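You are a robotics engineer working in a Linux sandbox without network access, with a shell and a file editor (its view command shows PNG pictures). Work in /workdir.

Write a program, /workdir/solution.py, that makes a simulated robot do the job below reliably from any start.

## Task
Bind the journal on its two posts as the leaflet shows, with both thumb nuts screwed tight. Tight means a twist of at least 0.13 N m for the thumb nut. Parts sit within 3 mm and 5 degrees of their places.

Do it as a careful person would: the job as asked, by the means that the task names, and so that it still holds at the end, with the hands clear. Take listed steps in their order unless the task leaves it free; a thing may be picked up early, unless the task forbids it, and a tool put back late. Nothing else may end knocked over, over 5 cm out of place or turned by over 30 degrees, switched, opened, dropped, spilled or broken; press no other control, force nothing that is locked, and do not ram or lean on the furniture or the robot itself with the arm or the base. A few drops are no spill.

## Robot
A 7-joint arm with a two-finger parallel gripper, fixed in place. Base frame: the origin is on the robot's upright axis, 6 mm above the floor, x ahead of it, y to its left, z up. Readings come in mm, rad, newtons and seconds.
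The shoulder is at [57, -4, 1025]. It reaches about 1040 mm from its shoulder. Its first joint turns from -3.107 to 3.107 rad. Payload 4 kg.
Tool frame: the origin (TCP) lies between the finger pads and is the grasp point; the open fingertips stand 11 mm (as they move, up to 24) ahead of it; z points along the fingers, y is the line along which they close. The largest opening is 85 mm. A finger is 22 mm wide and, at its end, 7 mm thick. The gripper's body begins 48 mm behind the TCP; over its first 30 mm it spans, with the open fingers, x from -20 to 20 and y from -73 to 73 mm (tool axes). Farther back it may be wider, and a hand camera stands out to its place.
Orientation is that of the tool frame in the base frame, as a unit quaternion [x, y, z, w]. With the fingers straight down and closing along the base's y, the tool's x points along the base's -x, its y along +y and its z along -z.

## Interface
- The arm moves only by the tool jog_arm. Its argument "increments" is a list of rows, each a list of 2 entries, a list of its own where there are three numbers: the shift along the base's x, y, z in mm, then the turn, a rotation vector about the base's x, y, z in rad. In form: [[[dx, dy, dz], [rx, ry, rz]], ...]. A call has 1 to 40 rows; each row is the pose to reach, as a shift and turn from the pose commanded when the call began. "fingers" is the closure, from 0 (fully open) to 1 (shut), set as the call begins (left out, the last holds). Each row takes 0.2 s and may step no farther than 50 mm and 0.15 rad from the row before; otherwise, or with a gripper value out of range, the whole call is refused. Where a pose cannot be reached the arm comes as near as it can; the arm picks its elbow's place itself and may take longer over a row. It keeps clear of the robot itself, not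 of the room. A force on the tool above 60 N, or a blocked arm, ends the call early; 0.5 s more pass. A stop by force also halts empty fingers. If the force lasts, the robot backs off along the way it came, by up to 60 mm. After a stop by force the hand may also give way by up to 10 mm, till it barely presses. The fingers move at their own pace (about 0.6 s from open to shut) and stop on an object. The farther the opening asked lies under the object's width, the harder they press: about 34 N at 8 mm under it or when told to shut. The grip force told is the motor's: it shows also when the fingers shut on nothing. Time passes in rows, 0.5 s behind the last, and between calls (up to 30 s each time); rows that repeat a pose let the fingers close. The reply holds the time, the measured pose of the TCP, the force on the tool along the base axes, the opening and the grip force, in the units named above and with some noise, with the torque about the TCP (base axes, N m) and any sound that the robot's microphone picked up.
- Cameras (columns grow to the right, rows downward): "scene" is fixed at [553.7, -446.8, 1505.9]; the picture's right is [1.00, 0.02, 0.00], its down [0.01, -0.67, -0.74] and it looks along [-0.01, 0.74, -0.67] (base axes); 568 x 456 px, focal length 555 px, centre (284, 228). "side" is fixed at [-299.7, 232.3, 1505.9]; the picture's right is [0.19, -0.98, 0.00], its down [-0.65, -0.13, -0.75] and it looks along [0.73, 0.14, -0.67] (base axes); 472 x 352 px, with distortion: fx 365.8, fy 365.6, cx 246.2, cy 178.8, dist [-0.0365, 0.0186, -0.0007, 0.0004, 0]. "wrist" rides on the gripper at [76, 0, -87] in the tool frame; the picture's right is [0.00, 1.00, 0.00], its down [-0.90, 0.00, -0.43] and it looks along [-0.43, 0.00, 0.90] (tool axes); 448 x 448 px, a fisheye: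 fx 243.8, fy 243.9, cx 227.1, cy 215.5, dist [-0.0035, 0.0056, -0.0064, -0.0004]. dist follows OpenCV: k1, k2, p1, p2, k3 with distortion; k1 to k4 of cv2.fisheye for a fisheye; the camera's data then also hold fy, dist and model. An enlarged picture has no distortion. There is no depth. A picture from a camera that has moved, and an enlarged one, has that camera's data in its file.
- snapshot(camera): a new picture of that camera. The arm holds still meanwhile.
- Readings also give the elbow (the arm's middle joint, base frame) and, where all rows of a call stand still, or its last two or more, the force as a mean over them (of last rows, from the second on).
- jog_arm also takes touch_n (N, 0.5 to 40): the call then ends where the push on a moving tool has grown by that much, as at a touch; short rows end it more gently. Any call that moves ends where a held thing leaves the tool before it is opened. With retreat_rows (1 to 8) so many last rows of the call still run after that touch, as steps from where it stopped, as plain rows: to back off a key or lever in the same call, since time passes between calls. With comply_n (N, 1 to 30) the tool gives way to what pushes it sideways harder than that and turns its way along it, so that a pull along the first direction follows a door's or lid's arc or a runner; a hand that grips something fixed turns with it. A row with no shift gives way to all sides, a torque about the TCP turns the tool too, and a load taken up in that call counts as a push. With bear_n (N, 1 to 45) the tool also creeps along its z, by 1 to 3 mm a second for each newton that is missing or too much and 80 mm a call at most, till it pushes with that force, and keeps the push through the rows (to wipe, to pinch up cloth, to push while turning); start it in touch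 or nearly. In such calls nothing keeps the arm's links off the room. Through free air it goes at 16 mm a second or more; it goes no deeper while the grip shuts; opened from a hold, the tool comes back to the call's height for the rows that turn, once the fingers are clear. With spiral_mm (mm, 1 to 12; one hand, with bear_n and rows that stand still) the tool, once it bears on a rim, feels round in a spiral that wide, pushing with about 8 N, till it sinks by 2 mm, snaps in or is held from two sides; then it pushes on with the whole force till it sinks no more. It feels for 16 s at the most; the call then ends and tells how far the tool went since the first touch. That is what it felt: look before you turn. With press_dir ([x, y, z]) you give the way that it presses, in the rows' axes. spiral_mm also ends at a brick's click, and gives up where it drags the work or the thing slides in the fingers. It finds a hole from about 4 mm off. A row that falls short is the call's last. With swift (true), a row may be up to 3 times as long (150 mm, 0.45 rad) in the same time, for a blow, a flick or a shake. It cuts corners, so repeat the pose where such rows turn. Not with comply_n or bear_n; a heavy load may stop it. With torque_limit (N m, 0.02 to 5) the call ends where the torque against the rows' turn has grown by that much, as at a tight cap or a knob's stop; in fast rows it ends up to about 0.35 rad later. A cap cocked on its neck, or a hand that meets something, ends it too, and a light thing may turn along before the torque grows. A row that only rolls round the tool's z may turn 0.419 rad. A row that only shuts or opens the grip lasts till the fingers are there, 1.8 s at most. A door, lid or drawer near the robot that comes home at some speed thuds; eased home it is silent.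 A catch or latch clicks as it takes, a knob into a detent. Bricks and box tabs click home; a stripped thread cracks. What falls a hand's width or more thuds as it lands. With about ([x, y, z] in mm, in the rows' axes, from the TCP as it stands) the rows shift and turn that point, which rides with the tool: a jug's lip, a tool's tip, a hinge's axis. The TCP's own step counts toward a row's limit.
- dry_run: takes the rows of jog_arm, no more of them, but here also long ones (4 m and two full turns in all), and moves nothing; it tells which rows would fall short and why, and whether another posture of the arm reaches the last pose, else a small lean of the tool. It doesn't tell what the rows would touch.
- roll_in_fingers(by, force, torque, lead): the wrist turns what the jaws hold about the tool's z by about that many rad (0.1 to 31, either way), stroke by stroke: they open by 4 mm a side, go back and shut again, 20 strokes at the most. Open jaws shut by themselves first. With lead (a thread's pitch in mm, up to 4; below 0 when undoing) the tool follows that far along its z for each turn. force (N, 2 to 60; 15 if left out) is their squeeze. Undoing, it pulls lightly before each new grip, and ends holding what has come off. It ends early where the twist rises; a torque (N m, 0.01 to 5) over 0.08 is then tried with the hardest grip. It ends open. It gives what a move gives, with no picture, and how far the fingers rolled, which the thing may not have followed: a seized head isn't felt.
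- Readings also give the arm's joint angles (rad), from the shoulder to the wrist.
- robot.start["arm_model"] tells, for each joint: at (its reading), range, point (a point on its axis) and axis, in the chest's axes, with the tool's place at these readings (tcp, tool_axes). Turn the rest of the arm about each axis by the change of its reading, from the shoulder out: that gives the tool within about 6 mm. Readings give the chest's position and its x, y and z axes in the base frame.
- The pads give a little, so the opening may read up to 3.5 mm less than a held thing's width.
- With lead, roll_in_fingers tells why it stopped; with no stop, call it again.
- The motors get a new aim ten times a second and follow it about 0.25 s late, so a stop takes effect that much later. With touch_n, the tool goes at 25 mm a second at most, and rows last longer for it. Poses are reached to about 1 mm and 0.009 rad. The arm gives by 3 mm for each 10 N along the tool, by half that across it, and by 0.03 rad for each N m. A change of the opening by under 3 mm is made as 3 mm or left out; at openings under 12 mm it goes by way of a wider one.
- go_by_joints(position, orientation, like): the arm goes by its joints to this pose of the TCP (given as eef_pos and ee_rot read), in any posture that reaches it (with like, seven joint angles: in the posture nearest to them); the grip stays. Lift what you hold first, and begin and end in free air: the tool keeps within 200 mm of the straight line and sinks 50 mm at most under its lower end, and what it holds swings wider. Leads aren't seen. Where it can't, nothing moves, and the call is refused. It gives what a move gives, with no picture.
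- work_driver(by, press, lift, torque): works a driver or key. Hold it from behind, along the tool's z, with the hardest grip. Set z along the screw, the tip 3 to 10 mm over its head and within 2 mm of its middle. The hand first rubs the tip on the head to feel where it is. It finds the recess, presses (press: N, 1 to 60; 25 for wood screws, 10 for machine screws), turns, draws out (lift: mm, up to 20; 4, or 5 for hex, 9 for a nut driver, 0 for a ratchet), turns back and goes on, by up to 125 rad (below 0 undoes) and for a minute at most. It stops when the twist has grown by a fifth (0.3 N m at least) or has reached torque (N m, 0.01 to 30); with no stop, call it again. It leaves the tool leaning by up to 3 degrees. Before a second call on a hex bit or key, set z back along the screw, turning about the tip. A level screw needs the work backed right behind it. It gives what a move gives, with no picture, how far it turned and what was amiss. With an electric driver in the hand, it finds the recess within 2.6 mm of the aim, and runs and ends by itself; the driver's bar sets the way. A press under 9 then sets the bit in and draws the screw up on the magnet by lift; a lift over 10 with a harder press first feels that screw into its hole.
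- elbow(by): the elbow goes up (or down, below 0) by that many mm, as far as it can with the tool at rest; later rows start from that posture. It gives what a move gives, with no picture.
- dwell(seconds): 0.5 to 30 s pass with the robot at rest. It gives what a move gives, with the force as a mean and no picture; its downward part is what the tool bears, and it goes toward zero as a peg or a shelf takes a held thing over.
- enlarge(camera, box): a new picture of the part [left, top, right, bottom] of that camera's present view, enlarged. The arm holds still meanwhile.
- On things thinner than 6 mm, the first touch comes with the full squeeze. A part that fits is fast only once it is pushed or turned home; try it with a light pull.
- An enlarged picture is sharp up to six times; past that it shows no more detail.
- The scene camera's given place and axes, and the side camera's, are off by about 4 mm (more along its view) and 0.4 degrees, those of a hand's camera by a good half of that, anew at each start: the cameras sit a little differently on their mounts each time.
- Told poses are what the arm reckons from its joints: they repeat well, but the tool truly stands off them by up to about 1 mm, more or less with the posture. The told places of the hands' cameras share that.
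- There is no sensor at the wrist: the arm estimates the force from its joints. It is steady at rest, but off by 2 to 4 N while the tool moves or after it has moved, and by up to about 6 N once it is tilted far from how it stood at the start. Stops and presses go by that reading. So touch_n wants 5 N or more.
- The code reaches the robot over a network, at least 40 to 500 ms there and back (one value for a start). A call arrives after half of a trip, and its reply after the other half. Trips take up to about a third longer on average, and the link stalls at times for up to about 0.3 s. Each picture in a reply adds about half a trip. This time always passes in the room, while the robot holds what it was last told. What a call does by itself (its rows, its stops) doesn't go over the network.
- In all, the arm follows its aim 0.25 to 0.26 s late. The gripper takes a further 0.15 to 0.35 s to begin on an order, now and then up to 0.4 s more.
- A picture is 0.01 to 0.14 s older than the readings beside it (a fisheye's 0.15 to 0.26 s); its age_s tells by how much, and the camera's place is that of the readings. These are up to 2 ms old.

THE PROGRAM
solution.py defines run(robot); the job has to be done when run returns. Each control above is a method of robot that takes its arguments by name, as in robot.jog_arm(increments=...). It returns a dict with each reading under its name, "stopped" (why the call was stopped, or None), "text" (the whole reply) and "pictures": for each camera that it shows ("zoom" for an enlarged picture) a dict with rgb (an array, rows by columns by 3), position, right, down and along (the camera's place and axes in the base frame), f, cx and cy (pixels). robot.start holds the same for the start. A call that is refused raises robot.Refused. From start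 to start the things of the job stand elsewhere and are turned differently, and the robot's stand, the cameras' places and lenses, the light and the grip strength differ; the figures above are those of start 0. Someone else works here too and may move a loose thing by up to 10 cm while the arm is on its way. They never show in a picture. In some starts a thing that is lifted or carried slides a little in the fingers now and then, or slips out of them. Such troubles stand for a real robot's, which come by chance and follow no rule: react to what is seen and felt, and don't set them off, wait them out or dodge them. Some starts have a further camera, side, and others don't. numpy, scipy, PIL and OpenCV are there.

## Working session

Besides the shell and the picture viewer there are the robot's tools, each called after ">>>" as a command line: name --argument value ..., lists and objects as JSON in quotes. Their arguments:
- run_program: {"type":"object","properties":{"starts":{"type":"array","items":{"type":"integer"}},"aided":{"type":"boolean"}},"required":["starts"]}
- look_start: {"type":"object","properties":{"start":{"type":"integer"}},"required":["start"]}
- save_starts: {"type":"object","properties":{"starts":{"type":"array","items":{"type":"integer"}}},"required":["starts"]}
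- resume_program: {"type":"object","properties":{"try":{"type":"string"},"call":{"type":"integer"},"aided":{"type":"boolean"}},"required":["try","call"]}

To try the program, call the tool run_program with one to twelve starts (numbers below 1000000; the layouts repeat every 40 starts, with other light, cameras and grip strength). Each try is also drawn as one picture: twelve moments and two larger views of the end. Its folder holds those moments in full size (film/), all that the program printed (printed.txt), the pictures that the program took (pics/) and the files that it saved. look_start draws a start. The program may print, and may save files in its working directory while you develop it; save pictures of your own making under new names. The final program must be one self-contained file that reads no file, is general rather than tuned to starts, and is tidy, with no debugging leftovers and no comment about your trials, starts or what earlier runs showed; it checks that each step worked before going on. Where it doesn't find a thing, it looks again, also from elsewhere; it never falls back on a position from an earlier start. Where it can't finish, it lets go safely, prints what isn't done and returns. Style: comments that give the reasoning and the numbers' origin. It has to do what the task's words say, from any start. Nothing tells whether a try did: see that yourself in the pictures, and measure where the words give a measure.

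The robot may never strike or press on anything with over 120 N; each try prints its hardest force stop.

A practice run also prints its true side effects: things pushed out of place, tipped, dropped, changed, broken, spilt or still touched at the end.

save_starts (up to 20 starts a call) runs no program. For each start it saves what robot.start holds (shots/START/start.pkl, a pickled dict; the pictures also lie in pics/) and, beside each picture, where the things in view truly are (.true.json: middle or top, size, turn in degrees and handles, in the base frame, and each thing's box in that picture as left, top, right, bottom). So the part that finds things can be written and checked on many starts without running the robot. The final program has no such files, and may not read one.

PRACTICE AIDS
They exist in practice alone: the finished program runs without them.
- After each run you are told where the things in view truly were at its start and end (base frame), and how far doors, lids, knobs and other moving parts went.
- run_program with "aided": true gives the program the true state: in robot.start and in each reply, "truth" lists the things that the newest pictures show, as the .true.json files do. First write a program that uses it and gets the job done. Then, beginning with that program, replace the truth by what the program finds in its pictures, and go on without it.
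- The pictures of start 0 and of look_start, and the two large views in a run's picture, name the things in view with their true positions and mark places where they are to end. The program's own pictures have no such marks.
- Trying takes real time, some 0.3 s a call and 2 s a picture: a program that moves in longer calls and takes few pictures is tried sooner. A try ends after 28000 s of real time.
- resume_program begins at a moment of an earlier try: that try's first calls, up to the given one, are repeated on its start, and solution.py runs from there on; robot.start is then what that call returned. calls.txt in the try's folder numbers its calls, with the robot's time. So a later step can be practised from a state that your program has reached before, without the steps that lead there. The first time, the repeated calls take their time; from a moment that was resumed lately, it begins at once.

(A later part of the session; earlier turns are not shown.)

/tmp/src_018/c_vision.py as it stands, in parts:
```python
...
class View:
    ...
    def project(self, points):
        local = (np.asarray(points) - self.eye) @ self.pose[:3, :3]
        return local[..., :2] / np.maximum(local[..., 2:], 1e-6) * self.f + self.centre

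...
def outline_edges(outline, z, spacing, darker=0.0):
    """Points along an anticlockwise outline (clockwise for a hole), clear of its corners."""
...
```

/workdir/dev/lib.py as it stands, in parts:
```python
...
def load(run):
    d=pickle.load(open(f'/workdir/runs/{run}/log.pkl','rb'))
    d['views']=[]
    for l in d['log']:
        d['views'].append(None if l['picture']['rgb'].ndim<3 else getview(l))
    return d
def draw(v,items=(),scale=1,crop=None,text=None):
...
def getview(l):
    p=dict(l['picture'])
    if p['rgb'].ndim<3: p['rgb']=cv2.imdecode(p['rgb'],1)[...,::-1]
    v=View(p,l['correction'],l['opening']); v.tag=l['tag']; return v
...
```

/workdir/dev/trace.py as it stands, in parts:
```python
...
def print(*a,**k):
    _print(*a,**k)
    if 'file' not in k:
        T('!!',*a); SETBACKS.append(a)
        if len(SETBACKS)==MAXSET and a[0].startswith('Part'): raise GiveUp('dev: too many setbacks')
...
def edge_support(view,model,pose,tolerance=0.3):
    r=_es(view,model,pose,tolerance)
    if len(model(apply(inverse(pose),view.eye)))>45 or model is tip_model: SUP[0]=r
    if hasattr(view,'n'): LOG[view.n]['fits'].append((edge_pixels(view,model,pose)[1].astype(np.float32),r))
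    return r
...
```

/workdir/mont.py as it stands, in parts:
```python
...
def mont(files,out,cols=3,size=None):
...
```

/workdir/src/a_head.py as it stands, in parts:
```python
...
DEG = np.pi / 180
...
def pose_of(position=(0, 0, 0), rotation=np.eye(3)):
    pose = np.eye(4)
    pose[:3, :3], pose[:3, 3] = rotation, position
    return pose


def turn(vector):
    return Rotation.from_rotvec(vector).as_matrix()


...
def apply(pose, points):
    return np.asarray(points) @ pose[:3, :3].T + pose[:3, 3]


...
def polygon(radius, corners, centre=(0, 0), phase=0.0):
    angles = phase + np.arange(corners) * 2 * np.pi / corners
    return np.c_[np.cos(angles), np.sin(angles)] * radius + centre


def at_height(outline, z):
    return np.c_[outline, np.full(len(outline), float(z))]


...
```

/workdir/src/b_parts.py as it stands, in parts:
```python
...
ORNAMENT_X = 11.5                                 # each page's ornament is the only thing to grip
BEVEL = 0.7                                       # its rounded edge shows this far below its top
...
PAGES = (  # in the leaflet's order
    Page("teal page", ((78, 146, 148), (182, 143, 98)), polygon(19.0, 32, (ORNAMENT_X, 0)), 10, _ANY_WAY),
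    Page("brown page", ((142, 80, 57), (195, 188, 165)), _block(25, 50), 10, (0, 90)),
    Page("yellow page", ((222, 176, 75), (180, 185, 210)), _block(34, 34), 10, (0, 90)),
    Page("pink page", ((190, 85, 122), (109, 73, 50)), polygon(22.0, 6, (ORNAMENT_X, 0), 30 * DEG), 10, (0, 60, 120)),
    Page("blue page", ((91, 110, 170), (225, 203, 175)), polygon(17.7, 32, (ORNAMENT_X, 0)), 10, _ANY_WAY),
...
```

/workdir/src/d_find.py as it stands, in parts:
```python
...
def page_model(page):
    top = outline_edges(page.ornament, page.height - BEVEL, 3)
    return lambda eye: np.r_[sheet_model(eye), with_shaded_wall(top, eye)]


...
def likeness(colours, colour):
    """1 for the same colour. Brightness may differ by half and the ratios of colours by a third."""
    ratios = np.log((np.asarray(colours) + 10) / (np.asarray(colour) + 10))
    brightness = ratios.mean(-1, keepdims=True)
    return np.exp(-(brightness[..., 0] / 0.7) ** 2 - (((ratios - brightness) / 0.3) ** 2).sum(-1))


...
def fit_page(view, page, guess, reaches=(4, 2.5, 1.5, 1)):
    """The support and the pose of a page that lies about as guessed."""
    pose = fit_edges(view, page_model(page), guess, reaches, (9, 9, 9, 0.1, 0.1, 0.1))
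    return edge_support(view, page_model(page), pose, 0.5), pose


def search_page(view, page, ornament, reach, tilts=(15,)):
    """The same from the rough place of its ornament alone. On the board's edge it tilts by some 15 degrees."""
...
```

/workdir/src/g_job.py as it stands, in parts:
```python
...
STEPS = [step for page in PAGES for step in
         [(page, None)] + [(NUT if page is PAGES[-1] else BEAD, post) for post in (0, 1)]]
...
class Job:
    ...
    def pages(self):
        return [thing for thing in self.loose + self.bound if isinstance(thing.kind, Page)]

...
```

View /tmp/a.png

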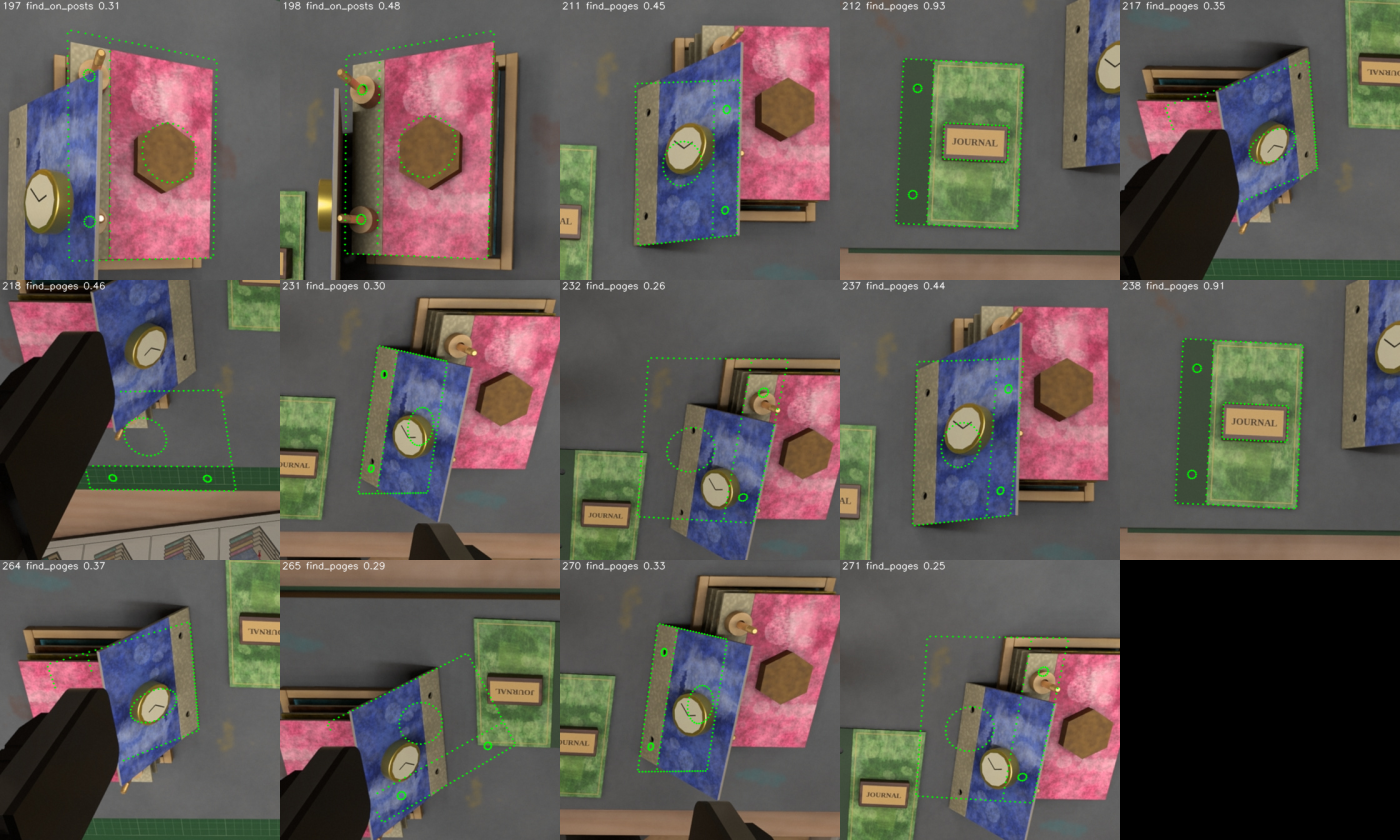

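```bash
cd /workdir && grep -B10 "can't be lined" runs/023_start14/trace.txt | cut -c1-170; echo; grep -B4 -A1 "out of reach" runs/023_start19/trace.txt | cut -c1-170; head -1 runs/023_start19/trace.txt; echo; grep -h -B2 "isn't where" runs/023_start2[12]/trace.txt | cut -c1-150;  grep -h "^look_closely.*pink" runs/023_start21/trace.txt; grep -h "^look_closely.*teal" runs/023_start22/trace.txt; grep -B3 "teal page isn't in the f" runs/023_start17/trace.txt | cut -c1-170
```

```text
plan_grasp[c376 v179 0.1s] [-288.6   77.8   28.2] y-134 t0.3 held [ 8.14  8.13 24.76] sk0.0 direct True
measure_load[c381 v180 0.0s] [ 8.03  8.16 24.99] sk0.3 sup0.95 part [-299.8   77.3   33.2] y1 t0.3 F[ 0.7  0.8 -2.1]
pick[c381 v180 0.5s] open 35.3 q[-0.16  1.56  1.9 ]
find_tips[c384 v182 0.1s] True [-36.13 -42.69 -36.41  41.52] sup0.95 
measure_load[c385 v183 0.0s] [ 8.45  7.94 25.23] sk0.2 sup0.96 part [39.1 20.5 95. ] y0 t0.3 F[ 1.   1.5 -2.4]
measure_load[c387 v184 0.0s] [ 8.05  7.76 24.62] sk0.2 sup0.84 part [-0.1 -0.1 88.8] y0 t0.3 F[ 2.1  0.1 -1.7]
measure_load[c389 v185 0.0s] [ 8.61  7.66 24.34] sk0.5 sup0.80 part [-1.7 -1.1 87.8] y-0 t0.5 F[ 2.2  0.1 -1.6]
measure_load[c391 v186 0.0s] [ 8.27  8.09 24.92] sk0.2 sup0.88 part [-0.6  0.8 87.3] y1 t0.4 F[ 1.5  2.8 -1.9]
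measure_load[c393 v187 0.0s] [ 8.24  8.03 24.8 ] sk0.2 sup0.87 part [-0.3 -1.3 88.5] y-0 t0.5 F[ 1.9  2.2 -1.9]
measure_load[c395 v188 0.0s] [ 8.68  7.59 24.21] sk0.7 sup0.77 part [-1.5 -0.9 88.4] y-0 t0.9 F[ 2.  2. -4.]
!! Part 13: the blue page can't be lined up with the posts.

find_rings[c41 v29 0.6s] hints 
survey[c41 v29 6.6s] False 10 beads 2 nuts: pink [300.5 -77.2   2.9] y-3 t0.4 e0; teal [352.  126.4   3.1] y17 t0.3 e0; bead [225.7  66.1   5. ] y-0 t0.2 e63; bead [  22.
take_stock[c41 v29 6.6s] 10 beads 2 nuts 6 pages
plan_grasp[c41 v29 0.2s] [362.9 129.7  27.6] y-178 t0.3 held [11.12 -2.98 24.43] sk0.0 direct True
!! Part 1: a move ended early (out of reach).
find_on_posts[c47 v30 0.1s] None sup0.26
--
measure_load[c145 v83 0.0s] [-1.09 -0.54 21.64] sk8.0 sup0.79 part [-34.9  42.3  71.4] y15 t1.3 F[-0.1 -0.1  0.3]
find_on_posts[c149 v84 0.0s] [-35.5  41.1  11.1] y-0 t0.2 sup0.87
add[c149 v84 1.5s] ==== 3 spacer bead done at 224 s, wall 236
plan_grasp[c149 v84 0.1s] [-393.  -131.2   21.1] y67 t12.4 held [11.28 -0.56 22.75] sk0.0 direct True
!! Part 4: a move ended early (out of reach).
find_on_posts[c156 v85 0.1s] None sup0.30
find_board[c17 v7 1.3s] (array([452.15,  -1.47, 759.44]), -87.6, array([-2.64, -0.85, -1.51]))

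plan_grasp[c296 v153 0.2s] [385.7 -89.5  28.3] y-35 t12.2 held [13.44  5.42 24.49] sk0.0 direct True
look_closely[c299 v154 1.3s] pink page [ 388.4 -101.5    2.7] y115 t12.2 e0 sup0.24 NOT THERE
!! Part 10: the pink page isn't where it was seen.
--
plan_grasp[c46 v32 0.3s] [311.1  76.9  25.9] y168 t0.2 held [11.11 -2.98 24.43] sk0.0 direct True
look_closely[c49 v33 0.1s] teal page [299.6  76.3   1.4] y3 t0.2 e0 sup0.30 NOT THERE
!! Part 1: the teal page isn't where it was seen.
look_closely[c299 v154 1.3s] pink page [ 388.4 -101.5    2.7] y115 t12.2 e0 sup0.24 NOT THERE
look_closely[c352 v194 0.1s] pink page [ 471.4 -111.7  -13.9] y109 t0.1 e0 sup0.26 
look_closely[c49 v33 0.1s] teal page [299.6  76.3   1.4] y3 t0.2 e0 sup0.30 NOT THERE
look_closely[c87 v60 0.1s] teal page [300.2  76.1   2.9] y3 t0.5 e0 sup0.24 
plan_grasp[c46 v32 0.2s] [317.1  96.7  27.6] y112 t0.2 held [11.11 -2.97 24.43] sk0.0 direct True
look_closely[c49 v33 0.1s] teal page [310.2 105.5   3.5] y-53 t0.3 e0 sup0.38 
plan_grasp[c49 v33 0.2s] [317.1  96.4  28. ] y127 t0.3 held [11.51 -0.01 24.43] sk0.0 direct True
!! Part 1: the teal page isn't in the fingers as planned.
```

```bash
cd /workdir && cat > dev/q4.py <<'E'
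# colours of all pages in all close looks and on the posts, with the true kind
from dev.p1 import *
out=[]
for f in sorted(glob.glob('/workdir/runs/02[13]_*'))+sorted(glob.glob('/workdir/runs/02[4-9]_*')):
    run=f.split('/')[-1]; d=load(run)
    for i,l in enumerate(d['log']):
        t=l['tag'].split('/')[-1]; kind=STEPS[min(l['step'],17)][0]
        if t!='look_closely' or not isinstance(kind,Page) or len(l['fits'])<7: continue
        line=[x for x in open(f+'/trace.txt') if x.startswith('look_closely') and ' v%d '%i in x]
        if not line: continue
        import re
        m=re.search(r'\] .*\[(.*)\] y(-?\d+) t([\d.]+)',line[0]); v=getview(l)
        p=d['B']@pose_of(np.array(m[1].split(),float),turn(Z*float(m[2])*DEG))
        s,p=fit_page(v,kind,p) if float(m[3])<3 else search_page(v,kind,apply(p,[ORNAMENT_X,0,10]),8)
        if s>0.7: out.append((run,i,PAGES.index(kind),p,l))
pickle.dump(out,open('/tmp/pages.pkl','wb')); print(len(out))
E
python3 -m dev.q4; cat > dev/q5.py <<'E'
from dev.lib import *
R=[];ims=[]
for run,i,k,pose,l in pickle.load(open('/tmp/pages.pkl','rb')):
    view=getview(l); M=[]
    for page in PAGES:
        middle = page.ornament.mean(0)
        spots = (at_height(polygon(32, 24, middle), 0), at_height(polygon(10, 12, middle), page.height))
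        colours = [np.median(view.colours(view.project(apply(pose, points)), 2), 0) for points in spots]
        outline = edge_support(view, lambda _: outline_edges(page.ornament, page.height - BEVEL, 3), pose, 0.7)
        M.append((likeness(colours[0], page.colours[0]), np.sqrt(likeness(colours[1], page.colours[1])),outline))
    M=np.array(M); sc=M[:,0]*M[:,1]*(M[:,2]+.3); o=max((j for j in range(6) if j!=k),key=lambda j:sc[j])
    R.append((sc[k]/sc[o],run,i,PAGES[k].name,PAGES[o].name,M[k],M[o],np.round(colours).ravel(),view,pose,k))
R.sort(key=lambda r:r[0])
for r in R[:12]: print('%.2f'%r[0],*r[1:8]); ims.append(draw(r[8],[(page_model(PAGES[r[10]]),r[9])]))
mont.mont(ims[:6],'/tmp/a.png',6,240)
E
python3 -m dev.q5
```

```text
145
0.51 023_start22 33 teal page front cover [0.09 0.7  1.  ] [0.37 0.83 0.24] [ 61.  77.  63. 116.  78.  51.]
1.48 021_start10 123 yellow page brown page [0.44 0.46 0.95] [0.39 0.72 0.31] [136.  87.  39. 110.  97.  87.]
1.72 021_start10 58 teal page front cover [0.28 0.61 1.  ] [0.32 0.71 0.28] [64. 96. 78. 99. 65. 45.]
1.77 023_start22 60 teal page front cover [0.24 0.61 1.  ] [0.24 0.78 0.26] [ 54.  82.  67. 103.  69.  44.]
1.84 023_start23 114 yellow page brown page [0.63 0.71 0.95] [0.54 0.84 0.38] [153. 105.  52. 124. 114. 114.]
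1.97 023_start19 136 yellow page brown page [0.64 0.72 1.  ] [0.51 0.87 0.38] [145. 110.  55. 128. 123. 119.]
2.18 021_start12 116 yellow page brown page [0.66 0.81 1.  ] [0.54 0.89 0.37] [153. 111.  56. 138. 129. 130.]
2.18 023_start8 114 yellow page brown page [0.62 0.79 0.98] [0.52 0.85 0.35] [148. 115.  59. 124. 125. 123.]
2.47 021_start1 39 teal page front cover [0.26 0.81 1.  ] [0.24 0.92 0.19] [ 73.  94.  86. 119.  93.  57.]
2.85 023_start53 58 teal page front cover [0.36 0.78 1.  ] [0.24 0.97 0.24] [ 61.  95.  79. 124. 100.  55.]
2.90 023_start22 124 yellow page brown page [0.53 0.48 1.  ] [0.28 0.79 0.22] [146.  98.  40. 135. 115. 100.]
2.93 021_start6 35 teal page front cover [0.47 0.77 1.  ] [0.26 0.99 0.32] [ 71. 123.  95. 152. 123.  63.]
```

View /tmp/a.png

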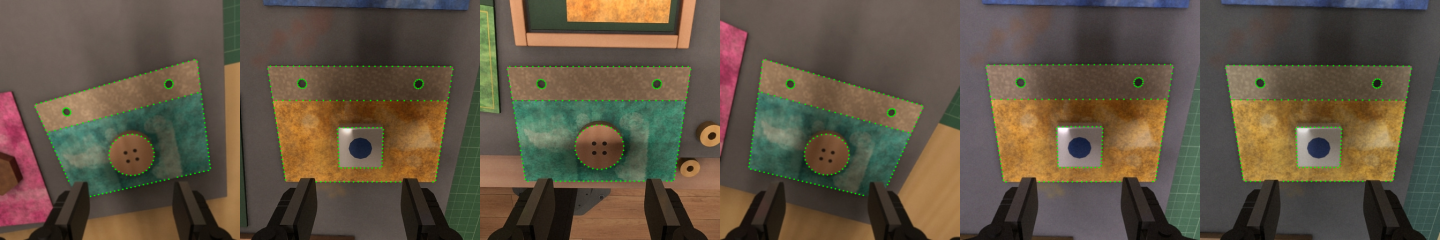

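```bash
cd /workdir && ls && wc -l src/*.py && cat src/a_head.py src/b_parts.py src/c_vision.py
```

```text
__pycache__
build.sh
dev
mont.py
pics
runs
shots
solution.py
src
start0
  134 src/a_head.py
   97 src/b_parts.py
  202 src/c_vision.py
  268 src/d_find.py
  142 src/e_arm.py
  149 src/f_plan.py
  766 src/g_job.py
 1758 total
"""Bind the chunky journal on its two posts and screw both thumb nuts tight.

The leaflet's steps: teal, brown, yellow, pink and blue page, each followed by a spacer bead on
either post, then the front cover and the two nuts.

Everything is found with the wrist camera, by fitting the parts' edges to enlarged pictures. Each
part is looked at just before it is gripped, measured again in the fingers together with the post
tips, lowered with a force guard and checked where it lies. A part that can't be gripped square (too
far away, or lying on its side) is first set down upright on a free spot.

Units are mm, rad and N. A pose is a 4 x 4 matrix. The board frame has its origin on the board's top
in the middle of the jig, x from the posts to the pages' free edge, y towards the leaflet.
"""
import itertools
from contextlib import suppress
from dataclasses import dataclass
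from functools import lru_cache

import cv2
import numpy as np
from scipy.optimize import least_squares
from scipy.spatial.transform import Rotation

DEG = np.pi / 180
X, Y, Z = np.eye(3)


class Setback(Exception):
    """A step didn't work, but the job can go on after a new look."""


class GiveUp(Exception):
    """The job can't be finished."""


# ---------------------------------------------------------------------------------------- geometry

def pose_of(position=(0, 0, 0), rotation=np.eye(3)):
    pose = np.eye(4)
    pose[:3, :3], pose[:3, 3] = rotation, position
    return pose


def turn(vector):
    return Rotation.from_rotvec(vector).as_matrix()


def turn_vector(rotation):
    return Rotation.from_matrix(rotation).as_rotvec()


def inverse(pose):
    return pose_of(-pose[:3, :3].T @ pose[:3, 3], pose[:3, :3].T)


def apply(pose, points):
    return np.asarray(points) @ pose[:3, :3].T + pose[:3, 3]


def shifted(pose, by):
    """The pose moved along the axes that it is given in."""
    return pose_of(by) @ pose


def nudged(pose, step):
    """The pose moved along (step[:3]) and turned about (step[3:]) its own axes."""
    return pose @ pose_of(step[:3], turn(step[3:]))


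def unit(vectors):
    vectors = np.asarray(vectors, float)
    return vectors / np.maximum(np.linalg.norm(vectors, axis=-1, keepdims=True), 1e-12)


def wrap(angle):
    return (angle + np.pi) % (2 * np.pi) - np.pi


def angle_between(a, b):
    return float(np.arccos(np.clip(unit(a) @ unit(b), -1, 1)))


def swing(a, b):
    """The smallest turn, as a vector, that takes direction a to direction b."""
    return unit(np.cross(a, b)) * angle_between(a, b)


def heading(rotation):
    return float(np.arctan2(rotation[1, 0], rotation[0, 0]))


def level(pose):
    """The pose with its z axis set upright."""
    return pose_of(pose[:3, 3], turn(swing(pose[:3, 2], Z)) @ pose[:3, :3])


def fingers_down(yaw=0.0, lean=(0, 0, 0)):
    """Tool axes with the fingers down, turned about the vertical and then leant by a turn vector."""
    return turn(lean) @ turn(Z * yaw) @ np.diag([-1.0, 1.0, -1.0])


def yaw_and_lean(rotation):
    """The inverse of fingers_down."""
    lean = swing(-Z, rotation[:, 2])
    return heading(turn(-lean) @ rotation @ np.diag([-1.0, 1.0, -1.0])), lean


def rectangle(x0, x1, y0, y1):
    return np.array([[x0, y0], [x1, y0], [x1, y1], [x0, y1]], float)


def polygon(radius, corners, centre=(0, 0), phase=0.0):
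    angles = phase + np.arange(corners) * 2 * np.pi / corners
    return np.c_[np.cos(angles), np.sin(angles)] * radius + centre


def at_height(outline, z):
    return np.c_[outline, np.full(len(outline), float(z))]


def inside(outline, points, margin=0.0):
    """Which points lie, seen from above, in a convex anticlockwise outline grown by the margin."""
    along = unit(np.roll(outline, -1, 0) - outline)
    offsets = np.asarray(points)[..., None, :2] - outline
    return (along[:, 1] * offsets[..., 0] - along[:, 0] * offsets[..., 1]).max(-1) <= margin


def sight_crossings(points, eye):
    """Where the lines from the eye to the points cross the plane z = 0."""
    return points + (eye - points) * (points[..., 2:] / (points[..., 2:] - eye[2]))


def grid_points(*axes):
    return np.stack(np.meshgrid(*axes), -1).reshape(-1, len(axes))


# ----------------------------------------------------------------- the parts and the hand, as sizes
# All sizes were measured in rectified wrist pictures, good to about 0.3 mm.

BOARD = rectangle(-380, 380, -160, 160)
TABLE_Z = -18.0                                   # the board is this thick
TABLE_FRONT = -205.0
LEAFLET = np.array([[-210, 228, TABLE_Z], [320, 228, TABLE_Z], [320, 360, 260], [-210, 360, 260]])  # at its nearest
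JIG, JIG_HEIGHT = rectangle(-56.5, 56.5, -74, 74), 10.0
SHEET, SHEET_THICKNESS = rectangle(-47.5, 47.5, -65, 65), 3.0    # pages and covers alike
PRINT = rectangle(-23.5, 47.5, -65, 65)           # the coloured part, beside the spine strip
PANEL = rectangle(-23, 43.25, -60.25, 60.25)      # the orange paper inside the back cover
PANEL_Z = 3.3
HOLES, HOLE_RADIUS = np.array([[-35.5, -42.0], [-35.5, 42.0]]), 3.2
POST_HEIGHT, POST_RADIUS, TIP_RADIUS = 81.0, 2.45, 1.5           # the tip is chamfered to a flat
THREAD = 10.0                                     # the threaded length; it ends in a small step
PITCH = 0.8                                       # that of an M5 thread, as the posts are 5 mm thick
TIGHT = 0.13                                      # N m, from the task
ORNAMENT_X = 11.5                                 # each page's ornament is the only thing to grip
BEVEL = 0.7                                       # its rounded edge shows this far below its top
RING_HEIGHT = 10.0                                # beads and nuts alike


@dataclass(frozen=True, eq=False)
class Page:
    """A kind of page. Its frame: the middle of the upper face, z up, x away from the holes."""
    name: str
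    colours: tuple        # typical RGB of the print and of the ornament
    ornament: np.ndarray  # outline
    height: float         # of the ornament
    grips: tuple          # directions in which the fingers can close on it, in degrees from x


@dataclass(frozen=True)
class Ring:
    """A bead or a nut. Its frame: the middle, z along the bore."""
    name: str
    radius: float
    bore: float           # radius


def _block(length, width):
    return rectangle(ORNAMENT_X - length / 2, ORNAMENT_X + length / 2, -width / 2, width / 2)


_ANY_WAY = tuple(range(0, 180, 15))
PAGES = (  # in the leaflet's order
    Page("teal page", ((78, 146, 148), (182, 143, 98)), polygon(19.0, 32, (ORNAMENT_X, 0)), 10, _ANY_WAY),
    Page("brown page", ((142, 80, 57), (195, 188, 165)), _block(25, 50), 10, (0, 90)),
    Page("yellow page", ((222, 176, 75), (180, 185, 210)), _block(34, 34), 10, (0, 90)),
    Page("pink page", ((190, 85, 122), (109, 73, 50)), polygon(22.0, 6, (ORNAMENT_X, 0), 30 * DEG), 10, (0, 60, 120)),
    Page("blue page", ((91, 110, 170), (225, 203, 175)), polygon(17.7, 32, (ORNAMENT_X, 0)), 10, _ANY_WAY),
    Page("front cover", ((98, 137, 76), (150, 120, 65)), _block(50, 28), 9, (0, 90)),
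)
BEAD = Ring("spacer bead", 8.85, 3.0)
NUT = Ring("thumb nut", 10.74, 3.15)


@dataclass(eq=False)
class Thing:
    kind: object              # a Page or a Ring
    pose: np.ndarray
    evidence: float = 0       # for a ring, see ring_evidence
    board: np.ndarray = None  # the board's pose as it showed beside a ring that lies near its edge


CAMERA_MOUNT = pose_of([75.7, 0.1, -87.3],        # as drawn; the true one is calibrated at each start
                       turn(Y * -25.5 * DEG) @ np.array([[0.0, -1, 0], [1, 0, 0], [0, 0, 1]]))
STROKE = 85.0                                     # the widest opening
PAD_HALF_WIDTH = 11.0
PALM_Z = -48.0


def fingertip_z(opening):
    """The fingers swing on 57 mm links, so their tips advance from 11 to 24 mm as they close."""
    return 11 + 0.96 * (np.sqrt(57.15 ** 2 - (opening / 2 - 4.95) ** 2) - 43.1)


def hand_boxes(opening):
    """The hand as boxes (low corner, high corner) in the tool frame; the first four are the fingers."""
    half, tip = opening / 2, fingertip_z(opening)
    one_side = [((-11, half, tip - 37), (11, half + 7.5, tip)),             # pad
                ((-9, half + 7, tip - 37), (9, half + 14, tip - 5)),        # the finger's back
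                ((-15, half - 3, tip - 55), (15, half + 34, tip - 32)),     # knuckle
                ((-18, 5, -95), (18, 73, tip - 55))]                        # links
    boxes = []
    for (x0, y0, z0), (x1, y1, z1) in one_side:
        boxes += [((x0, y0, z0), (x1, y1, z1)), ((x0, -y1, z0), (x1, -y0, z1))]
    boxes += [((-20, -38, -100), (20, 38, PALM_Z)),                         # palm
              ((-54, -16, -121), (-30, 16, -80)),                           # plug
              ((-38, -38, -200), (38, 38, -98)),                            # body
              ((-48, -48, -350), (48, 48, -200)),                           # wrist
              ((37, -49, -168), (78, 49, -130)),                            # the arm's own camera
              ((38, -15, -122), (98, 15, -79))]                             # hand camera
    return np.array(boxes, float)


# ------------------------------------------------------------------------------ pictures and edges

def past_hand(points, opening, eye=CAMERA_MOUNT[:3, 3]):
    """Which points, given in the tool frame, the fingers and the palm don't hide from the camera."""
    rays = points - eye + 1e-9
    seen = np.ones(rays.shape[:-1], bool)
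    for low, high in hand_boxes(opening)[:9]:
        a, b = (low - 0.4 - eye) / rays, (high + 0.4 - eye) / rays
        enter, leave = np.minimum(a, b).max(-1), np.maximum(a, b).min(-1)
        seen &= ~((enter < leave) & (enter < 1) & (leave > 0))
    return seen


class View:
    """An enlarged (hence distortion-free) wrist picture, with the camera's calibrated pose."""

    def __init__(self, picture, correction, opening):
        axes = np.array([picture["right"], picture["down"], picture["along"]]).T
        self.told = pose_of(picture["position"], Rotation.from_matrix(axes).as_matrix())
        self.pose = self.told @ correction
        self.tool = self.told @ inverse(CAMERA_MOUNT)
        self.opening = opening
        self.f = float(picture["f"])
        self.centre = np.array([picture["cx"], picture["cy"]]) - 0.5  # told from the pixel's corner
        self.rgb = np.asarray(picture["rgb"], np.float32)
        self._blurred = {0: self.rgb}
        self._fields = {}

    @property
    def eye(self):
        return self.pose[:3, 3]

    def project(self, points):
        local = (np.asarray(points) - self.eye) @ self.pose[:3, :3]
        return local[..., :2] / np.maximum(local[..., 2:], 1e-6) * self.f + self.centre

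    def pixel_size(self, point):
        return float((np.asarray(point) - self.eye) @ self.pose[:3, 2]) / self.f

    def onto_plane(self, pixels, point, normal=Z):
        flat = (np.asarray(pixels, float) - self.centre) / self.f
        rays = np.concatenate([flat, np.ones_like(flat[..., :1])], -1) @ self.pose[:3, :3].T
        return self.eye + rays * (((point - self.eye) @ normal) / (rays @ normal))[..., None]

    def shows(self, points, border=3):
        """Which points are inside the picture and not behind the fingers or the palm."""
        pixels = self.project(points)
        framed = ((pixels > border) & (pixels < np.array(self.rgb.shape[1::-1]) - 1 - border)).all(-1)
        to_tool = inverse(self.tool)
        return framed & past_hand(apply(to_tool, points), self.opening, apply(to_tool, self.eye))

    def blurred(self, sigma):
        key = round(sigma * 2) / 2
        if key not in self._blurred:
            self._blurred[key] = cv2.GaussianBlur(self.rgb, (0, 0), key)
        return self._blurred[key]

    def colours(self, pixels, sigma=0):
        return sample(self.blurred(sigma), pixels)

    def edge_field(self, sigma):
        """Per pixel, an edge's doubled direction as a vector, of length 1 for any clear edge."""
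        key = max(1.0, round(sigma * 2) / 2)
        if key not in self._fields:
            image = np.log(self.blurred(key) + 15)  # ratios, so that shade doesn't matter
            gx, gy = (cv2.Sobel(image, -1, *d, scale=key / 8) for d in ((1, 0), (0, 1)))
            field = np.dstack([(gx * gx - gy * gy).sum(2), 2 * (gx * gy).sum(2)])
            size = np.linalg.norm(field, axis=2, keepdims=True) + 1e-9
            self._fields[key] = field / size * np.sqrt(size) / (np.sqrt(size) + 0.06)
        return self._fields[key]

    def from_above(self, frame, xs, ys):
        """The picture laid onto the frame's xy plane (rows follow ys), and where it is valid."""
        points = apply(frame, np.dstack([*np.meshgrid(xs, ys), np.zeros((len(ys), len(xs)))]))
        shrink = abs(xs[1] - xs[0]) / self.pixel_size(points[len(ys) // 2, len(xs) // 2])
        return self.colours(self.project(points), 0.4 * shrink if shrink > 1.3 else 0), self.shows(points)


def sample(image, pixels):
    """The image's values at fractional pixels, for any shape of array."""
    flat = np.asarray(pixels, np.float32).reshape(-1, 2)
    rows = -(-len(flat) // 1024)
    grid = np.resize(flat, (rows, 1024, 2))
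    values = cv2.remap(image, grid, None, cv2.INTER_LINEAR, borderMode=cv2.BORDER_REPLICATE)
    return values.reshape(rows * 1024, -1)[:len(flat)].reshape(*np.shape(pixels)[:-1], -1)


# An edge model is a function that, given the camera's place in the thing's own frame, returns the
# edges in sight as rows [point, direction, darker]. Where darker is 1 the picture has to get darker
# to the right of the direction (seen from above); that tells a rim from the foot of its wall.

def outline_edges(outline, z, spacing, darker=0.0):
    """Points along an anticlockwise outline (clockwise for a hole), clear of its corners."""
    rows = []
    for a, b in zip(outline, np.roll(outline, -1, 0)):
        count = max(1, round(np.linalg.norm(b - a) / spacing))
        for share in (np.arange(count) + 0.5) / count:
            rows.append([*(a + share * (b - a)), z, *unit(b - a), 0, darker])
    return np.array(rows)


def circle_edges(centre, radius, count, darker=0.0):
    """Points on a level circle; a negative radius makes it a hole."""
    out = at_height(polygon(1, count), 0)
    return np.c_[centre + out * abs(radius), np.cross(Z, out) * np.sign(radius), np.full(count, darker)]


def wall_in_sight(edges, eye):
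    """Sine of the angle under which the wall below each point of a rim is seen."""
    return (np.cross(edges[:, 3:6], Z) * unit(eye - edges[:, :3])).sum(1)


def with_shaded_wall(edges, eye):
    return np.c_[edges[:, :6], wall_in_sight(edges, eye) > 0.05]


def edge_pixels(view, model, pose):
    """The model's visible edge points in the picture: rows, pixels and normals to the right."""
    rows = model(apply(inverse(pose), view.eye))
    rows = rows[view.shows(apply(pose, rows[:, :3]))]
    pixels = view.project(apply(pose, rows[:, :3]))
    along = unit(view.project(apply(pose, rows[:, :3] + 0.1 * rows[:, 3:6])) - pixels)
    return rows, pixels, np.c_[-along[:, 1], along[:, 0]]


def seek_edges(view, pixels, normals, darker, reach):
    """Distance in pixels from each point to the best edge across it, and that edge's contrast."""
    step = max(0.5, reach / 8)
    offsets = np.arange(-np.ceil(reach / step) - 2, np.ceil(reach / step) + 3) * step
    along = np.c_[normals[:, 1], -normals[:, 0]]
    grid = (pixels[:, None, None] + offsets[:, None, None] * normals[:, None, None]
            + np.arange(-2, 3)[:, None] * max(1, step) * along[:, None, None])
    profile = view.colours(grid, max(0.5, 0.7 * step)).mean(2)  # the mean along it calms the texture
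    slope = profile[:, 2:] - profile[:, :-2]
    strength = np.linalg.norm(slope, axis=2)
    strength[(slope.sum(2) > 0) & (darker[:, None] > 0)] = 0
    left, mid, right = strength[:, :-2], strength[:, 1:-1], strength[:, 2:]
    offsets = offsets[2:-2]
    merit = mid * ((mid >= left) & (mid > right)) * np.exp(-(offsets / reach) ** 2)
    at = np.arange(len(pixels)), merit.argmax(1)
    curve = np.minimum(left[at] - 2 * mid[at] + right[at], -1e-6)
    distance = offsets[at[1]] + step * np.clip(0.5 * (left[at] - right[at]) / curve, -0.5, 0.5)
    contrast = mid[at] / (profile[:, 2:-2][at].mean(1) + 20) * (merit[at] > 0)
    return distance, contrast


def fit_edges(view, model, guess, reaches, slack, axes=np.eye(3)):
    """The pose that lays the model's edges on the picture's, sought within ever shorter reaches (mm).
    Slack tells how far it may be off the guess, along and about the axes. Robust weights let hidden
    or wrongly matched stretches drop out."""
    def moved(step):
        return pose_of(guess[:3, 3] + axes @ step[:3], turn(axes @ step[3:]) @ guess[:3, :3])

    step, prior = np.zeros(6), np.asarray(slack, float) ** -2
    size = view.pixel_size(guess[:3, 3])
    for reach in reaches:
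        rows, pixels, normals = edge_pixels(view, model, moved(step))
        if len(rows) < 6:
            break
        distance, contrast = seek_edges(view, pixels, normals, rows[:, 6], max(1.5, reach / size))
        error, trust = -distance * size, np.clip(contrast / 0.15, 0, 1) ** 2 / 0.3 ** 2  # an edge is good to 0.3 mm
        slopes = np.array([((view.project(apply(moved(step + probe), rows[:, :3])) - pixels) * normals).sum(1)
                           for probe in 1e-4 * np.eye(6)]).T * size / 1e-4
        change = np.zeros(6)
        for scale in (reach, reach / 2, reach / 3, reach / 4, reach / 4):
            weight = trust / (1 + ((error + slopes @ change) / scale) ** 2) ** 2
            change = -np.linalg.solve(slopes.T @ (slopes * weight[:, None]) + np.diag(prior),
                                      slopes.T @ (error * weight) + step * prior)
        step = step + change
    return moved(step)


def edge_support(view, model, pose, tolerance=0.3):
    """The share of the model's edges in sight that the picture bears out (0 if few are in sight)."""
    rows, pixels, normals = edge_pixels(view, model, pose)
    if len(rows) < 0.3 * len(model(apply(inverse(pose), view.eye))):
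        return 0.0
    tolerance = max(0.8, tolerance / view.pixel_size(pose[:3, 3]))
    distance, contrast = seek_edges(view, pixels, normals, rows[:, 6], 4 * tolerance)
    return float(np.mean((np.abs(distance) < tolerance) * np.clip(contrast / 0.06, 0, 1)))


def doubled(directions):
    """Directions at twice their angle, so that opposite ones are alike."""
    return np.c_[directions[:, 0] ** 2 - directions[:, 1] ** 2, 2 * directions[:, 0] * directions[:, 1]]


def slide_model(view, model, pose, reach, normal=Z, blur=0.4):
    """Slide the model over the picture by up to reach, in the plane with that normal, to where its
    edges agree best. Returns the agreement (-1 to 1) and the pose."""
    rows, pixels, normals = edge_pixels(view, model, pose)
    if len(rows) < 12:
        return -1.0, pose
    size = view.pixel_size(pose[:3, 3])
    sigma = max(1.0, blur / size)
    steps = np.arange(-round(reach / size / sigma), round(reach / size / sigma) + 1) * sigma
    shifts = grid_points(steps, steps)
    scores = (sample(view.edge_field(sigma), pixels + shifts[:, None]) * doubled(normals)).sum(2).mean(1)
    place = view.onto_plane(view.project(pose[:3, 3]) + shifts[scores.argmax()], pose[:3, 3], normal)
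    return float(scores.max()), pose_of(place, pose[:3, :3])
```

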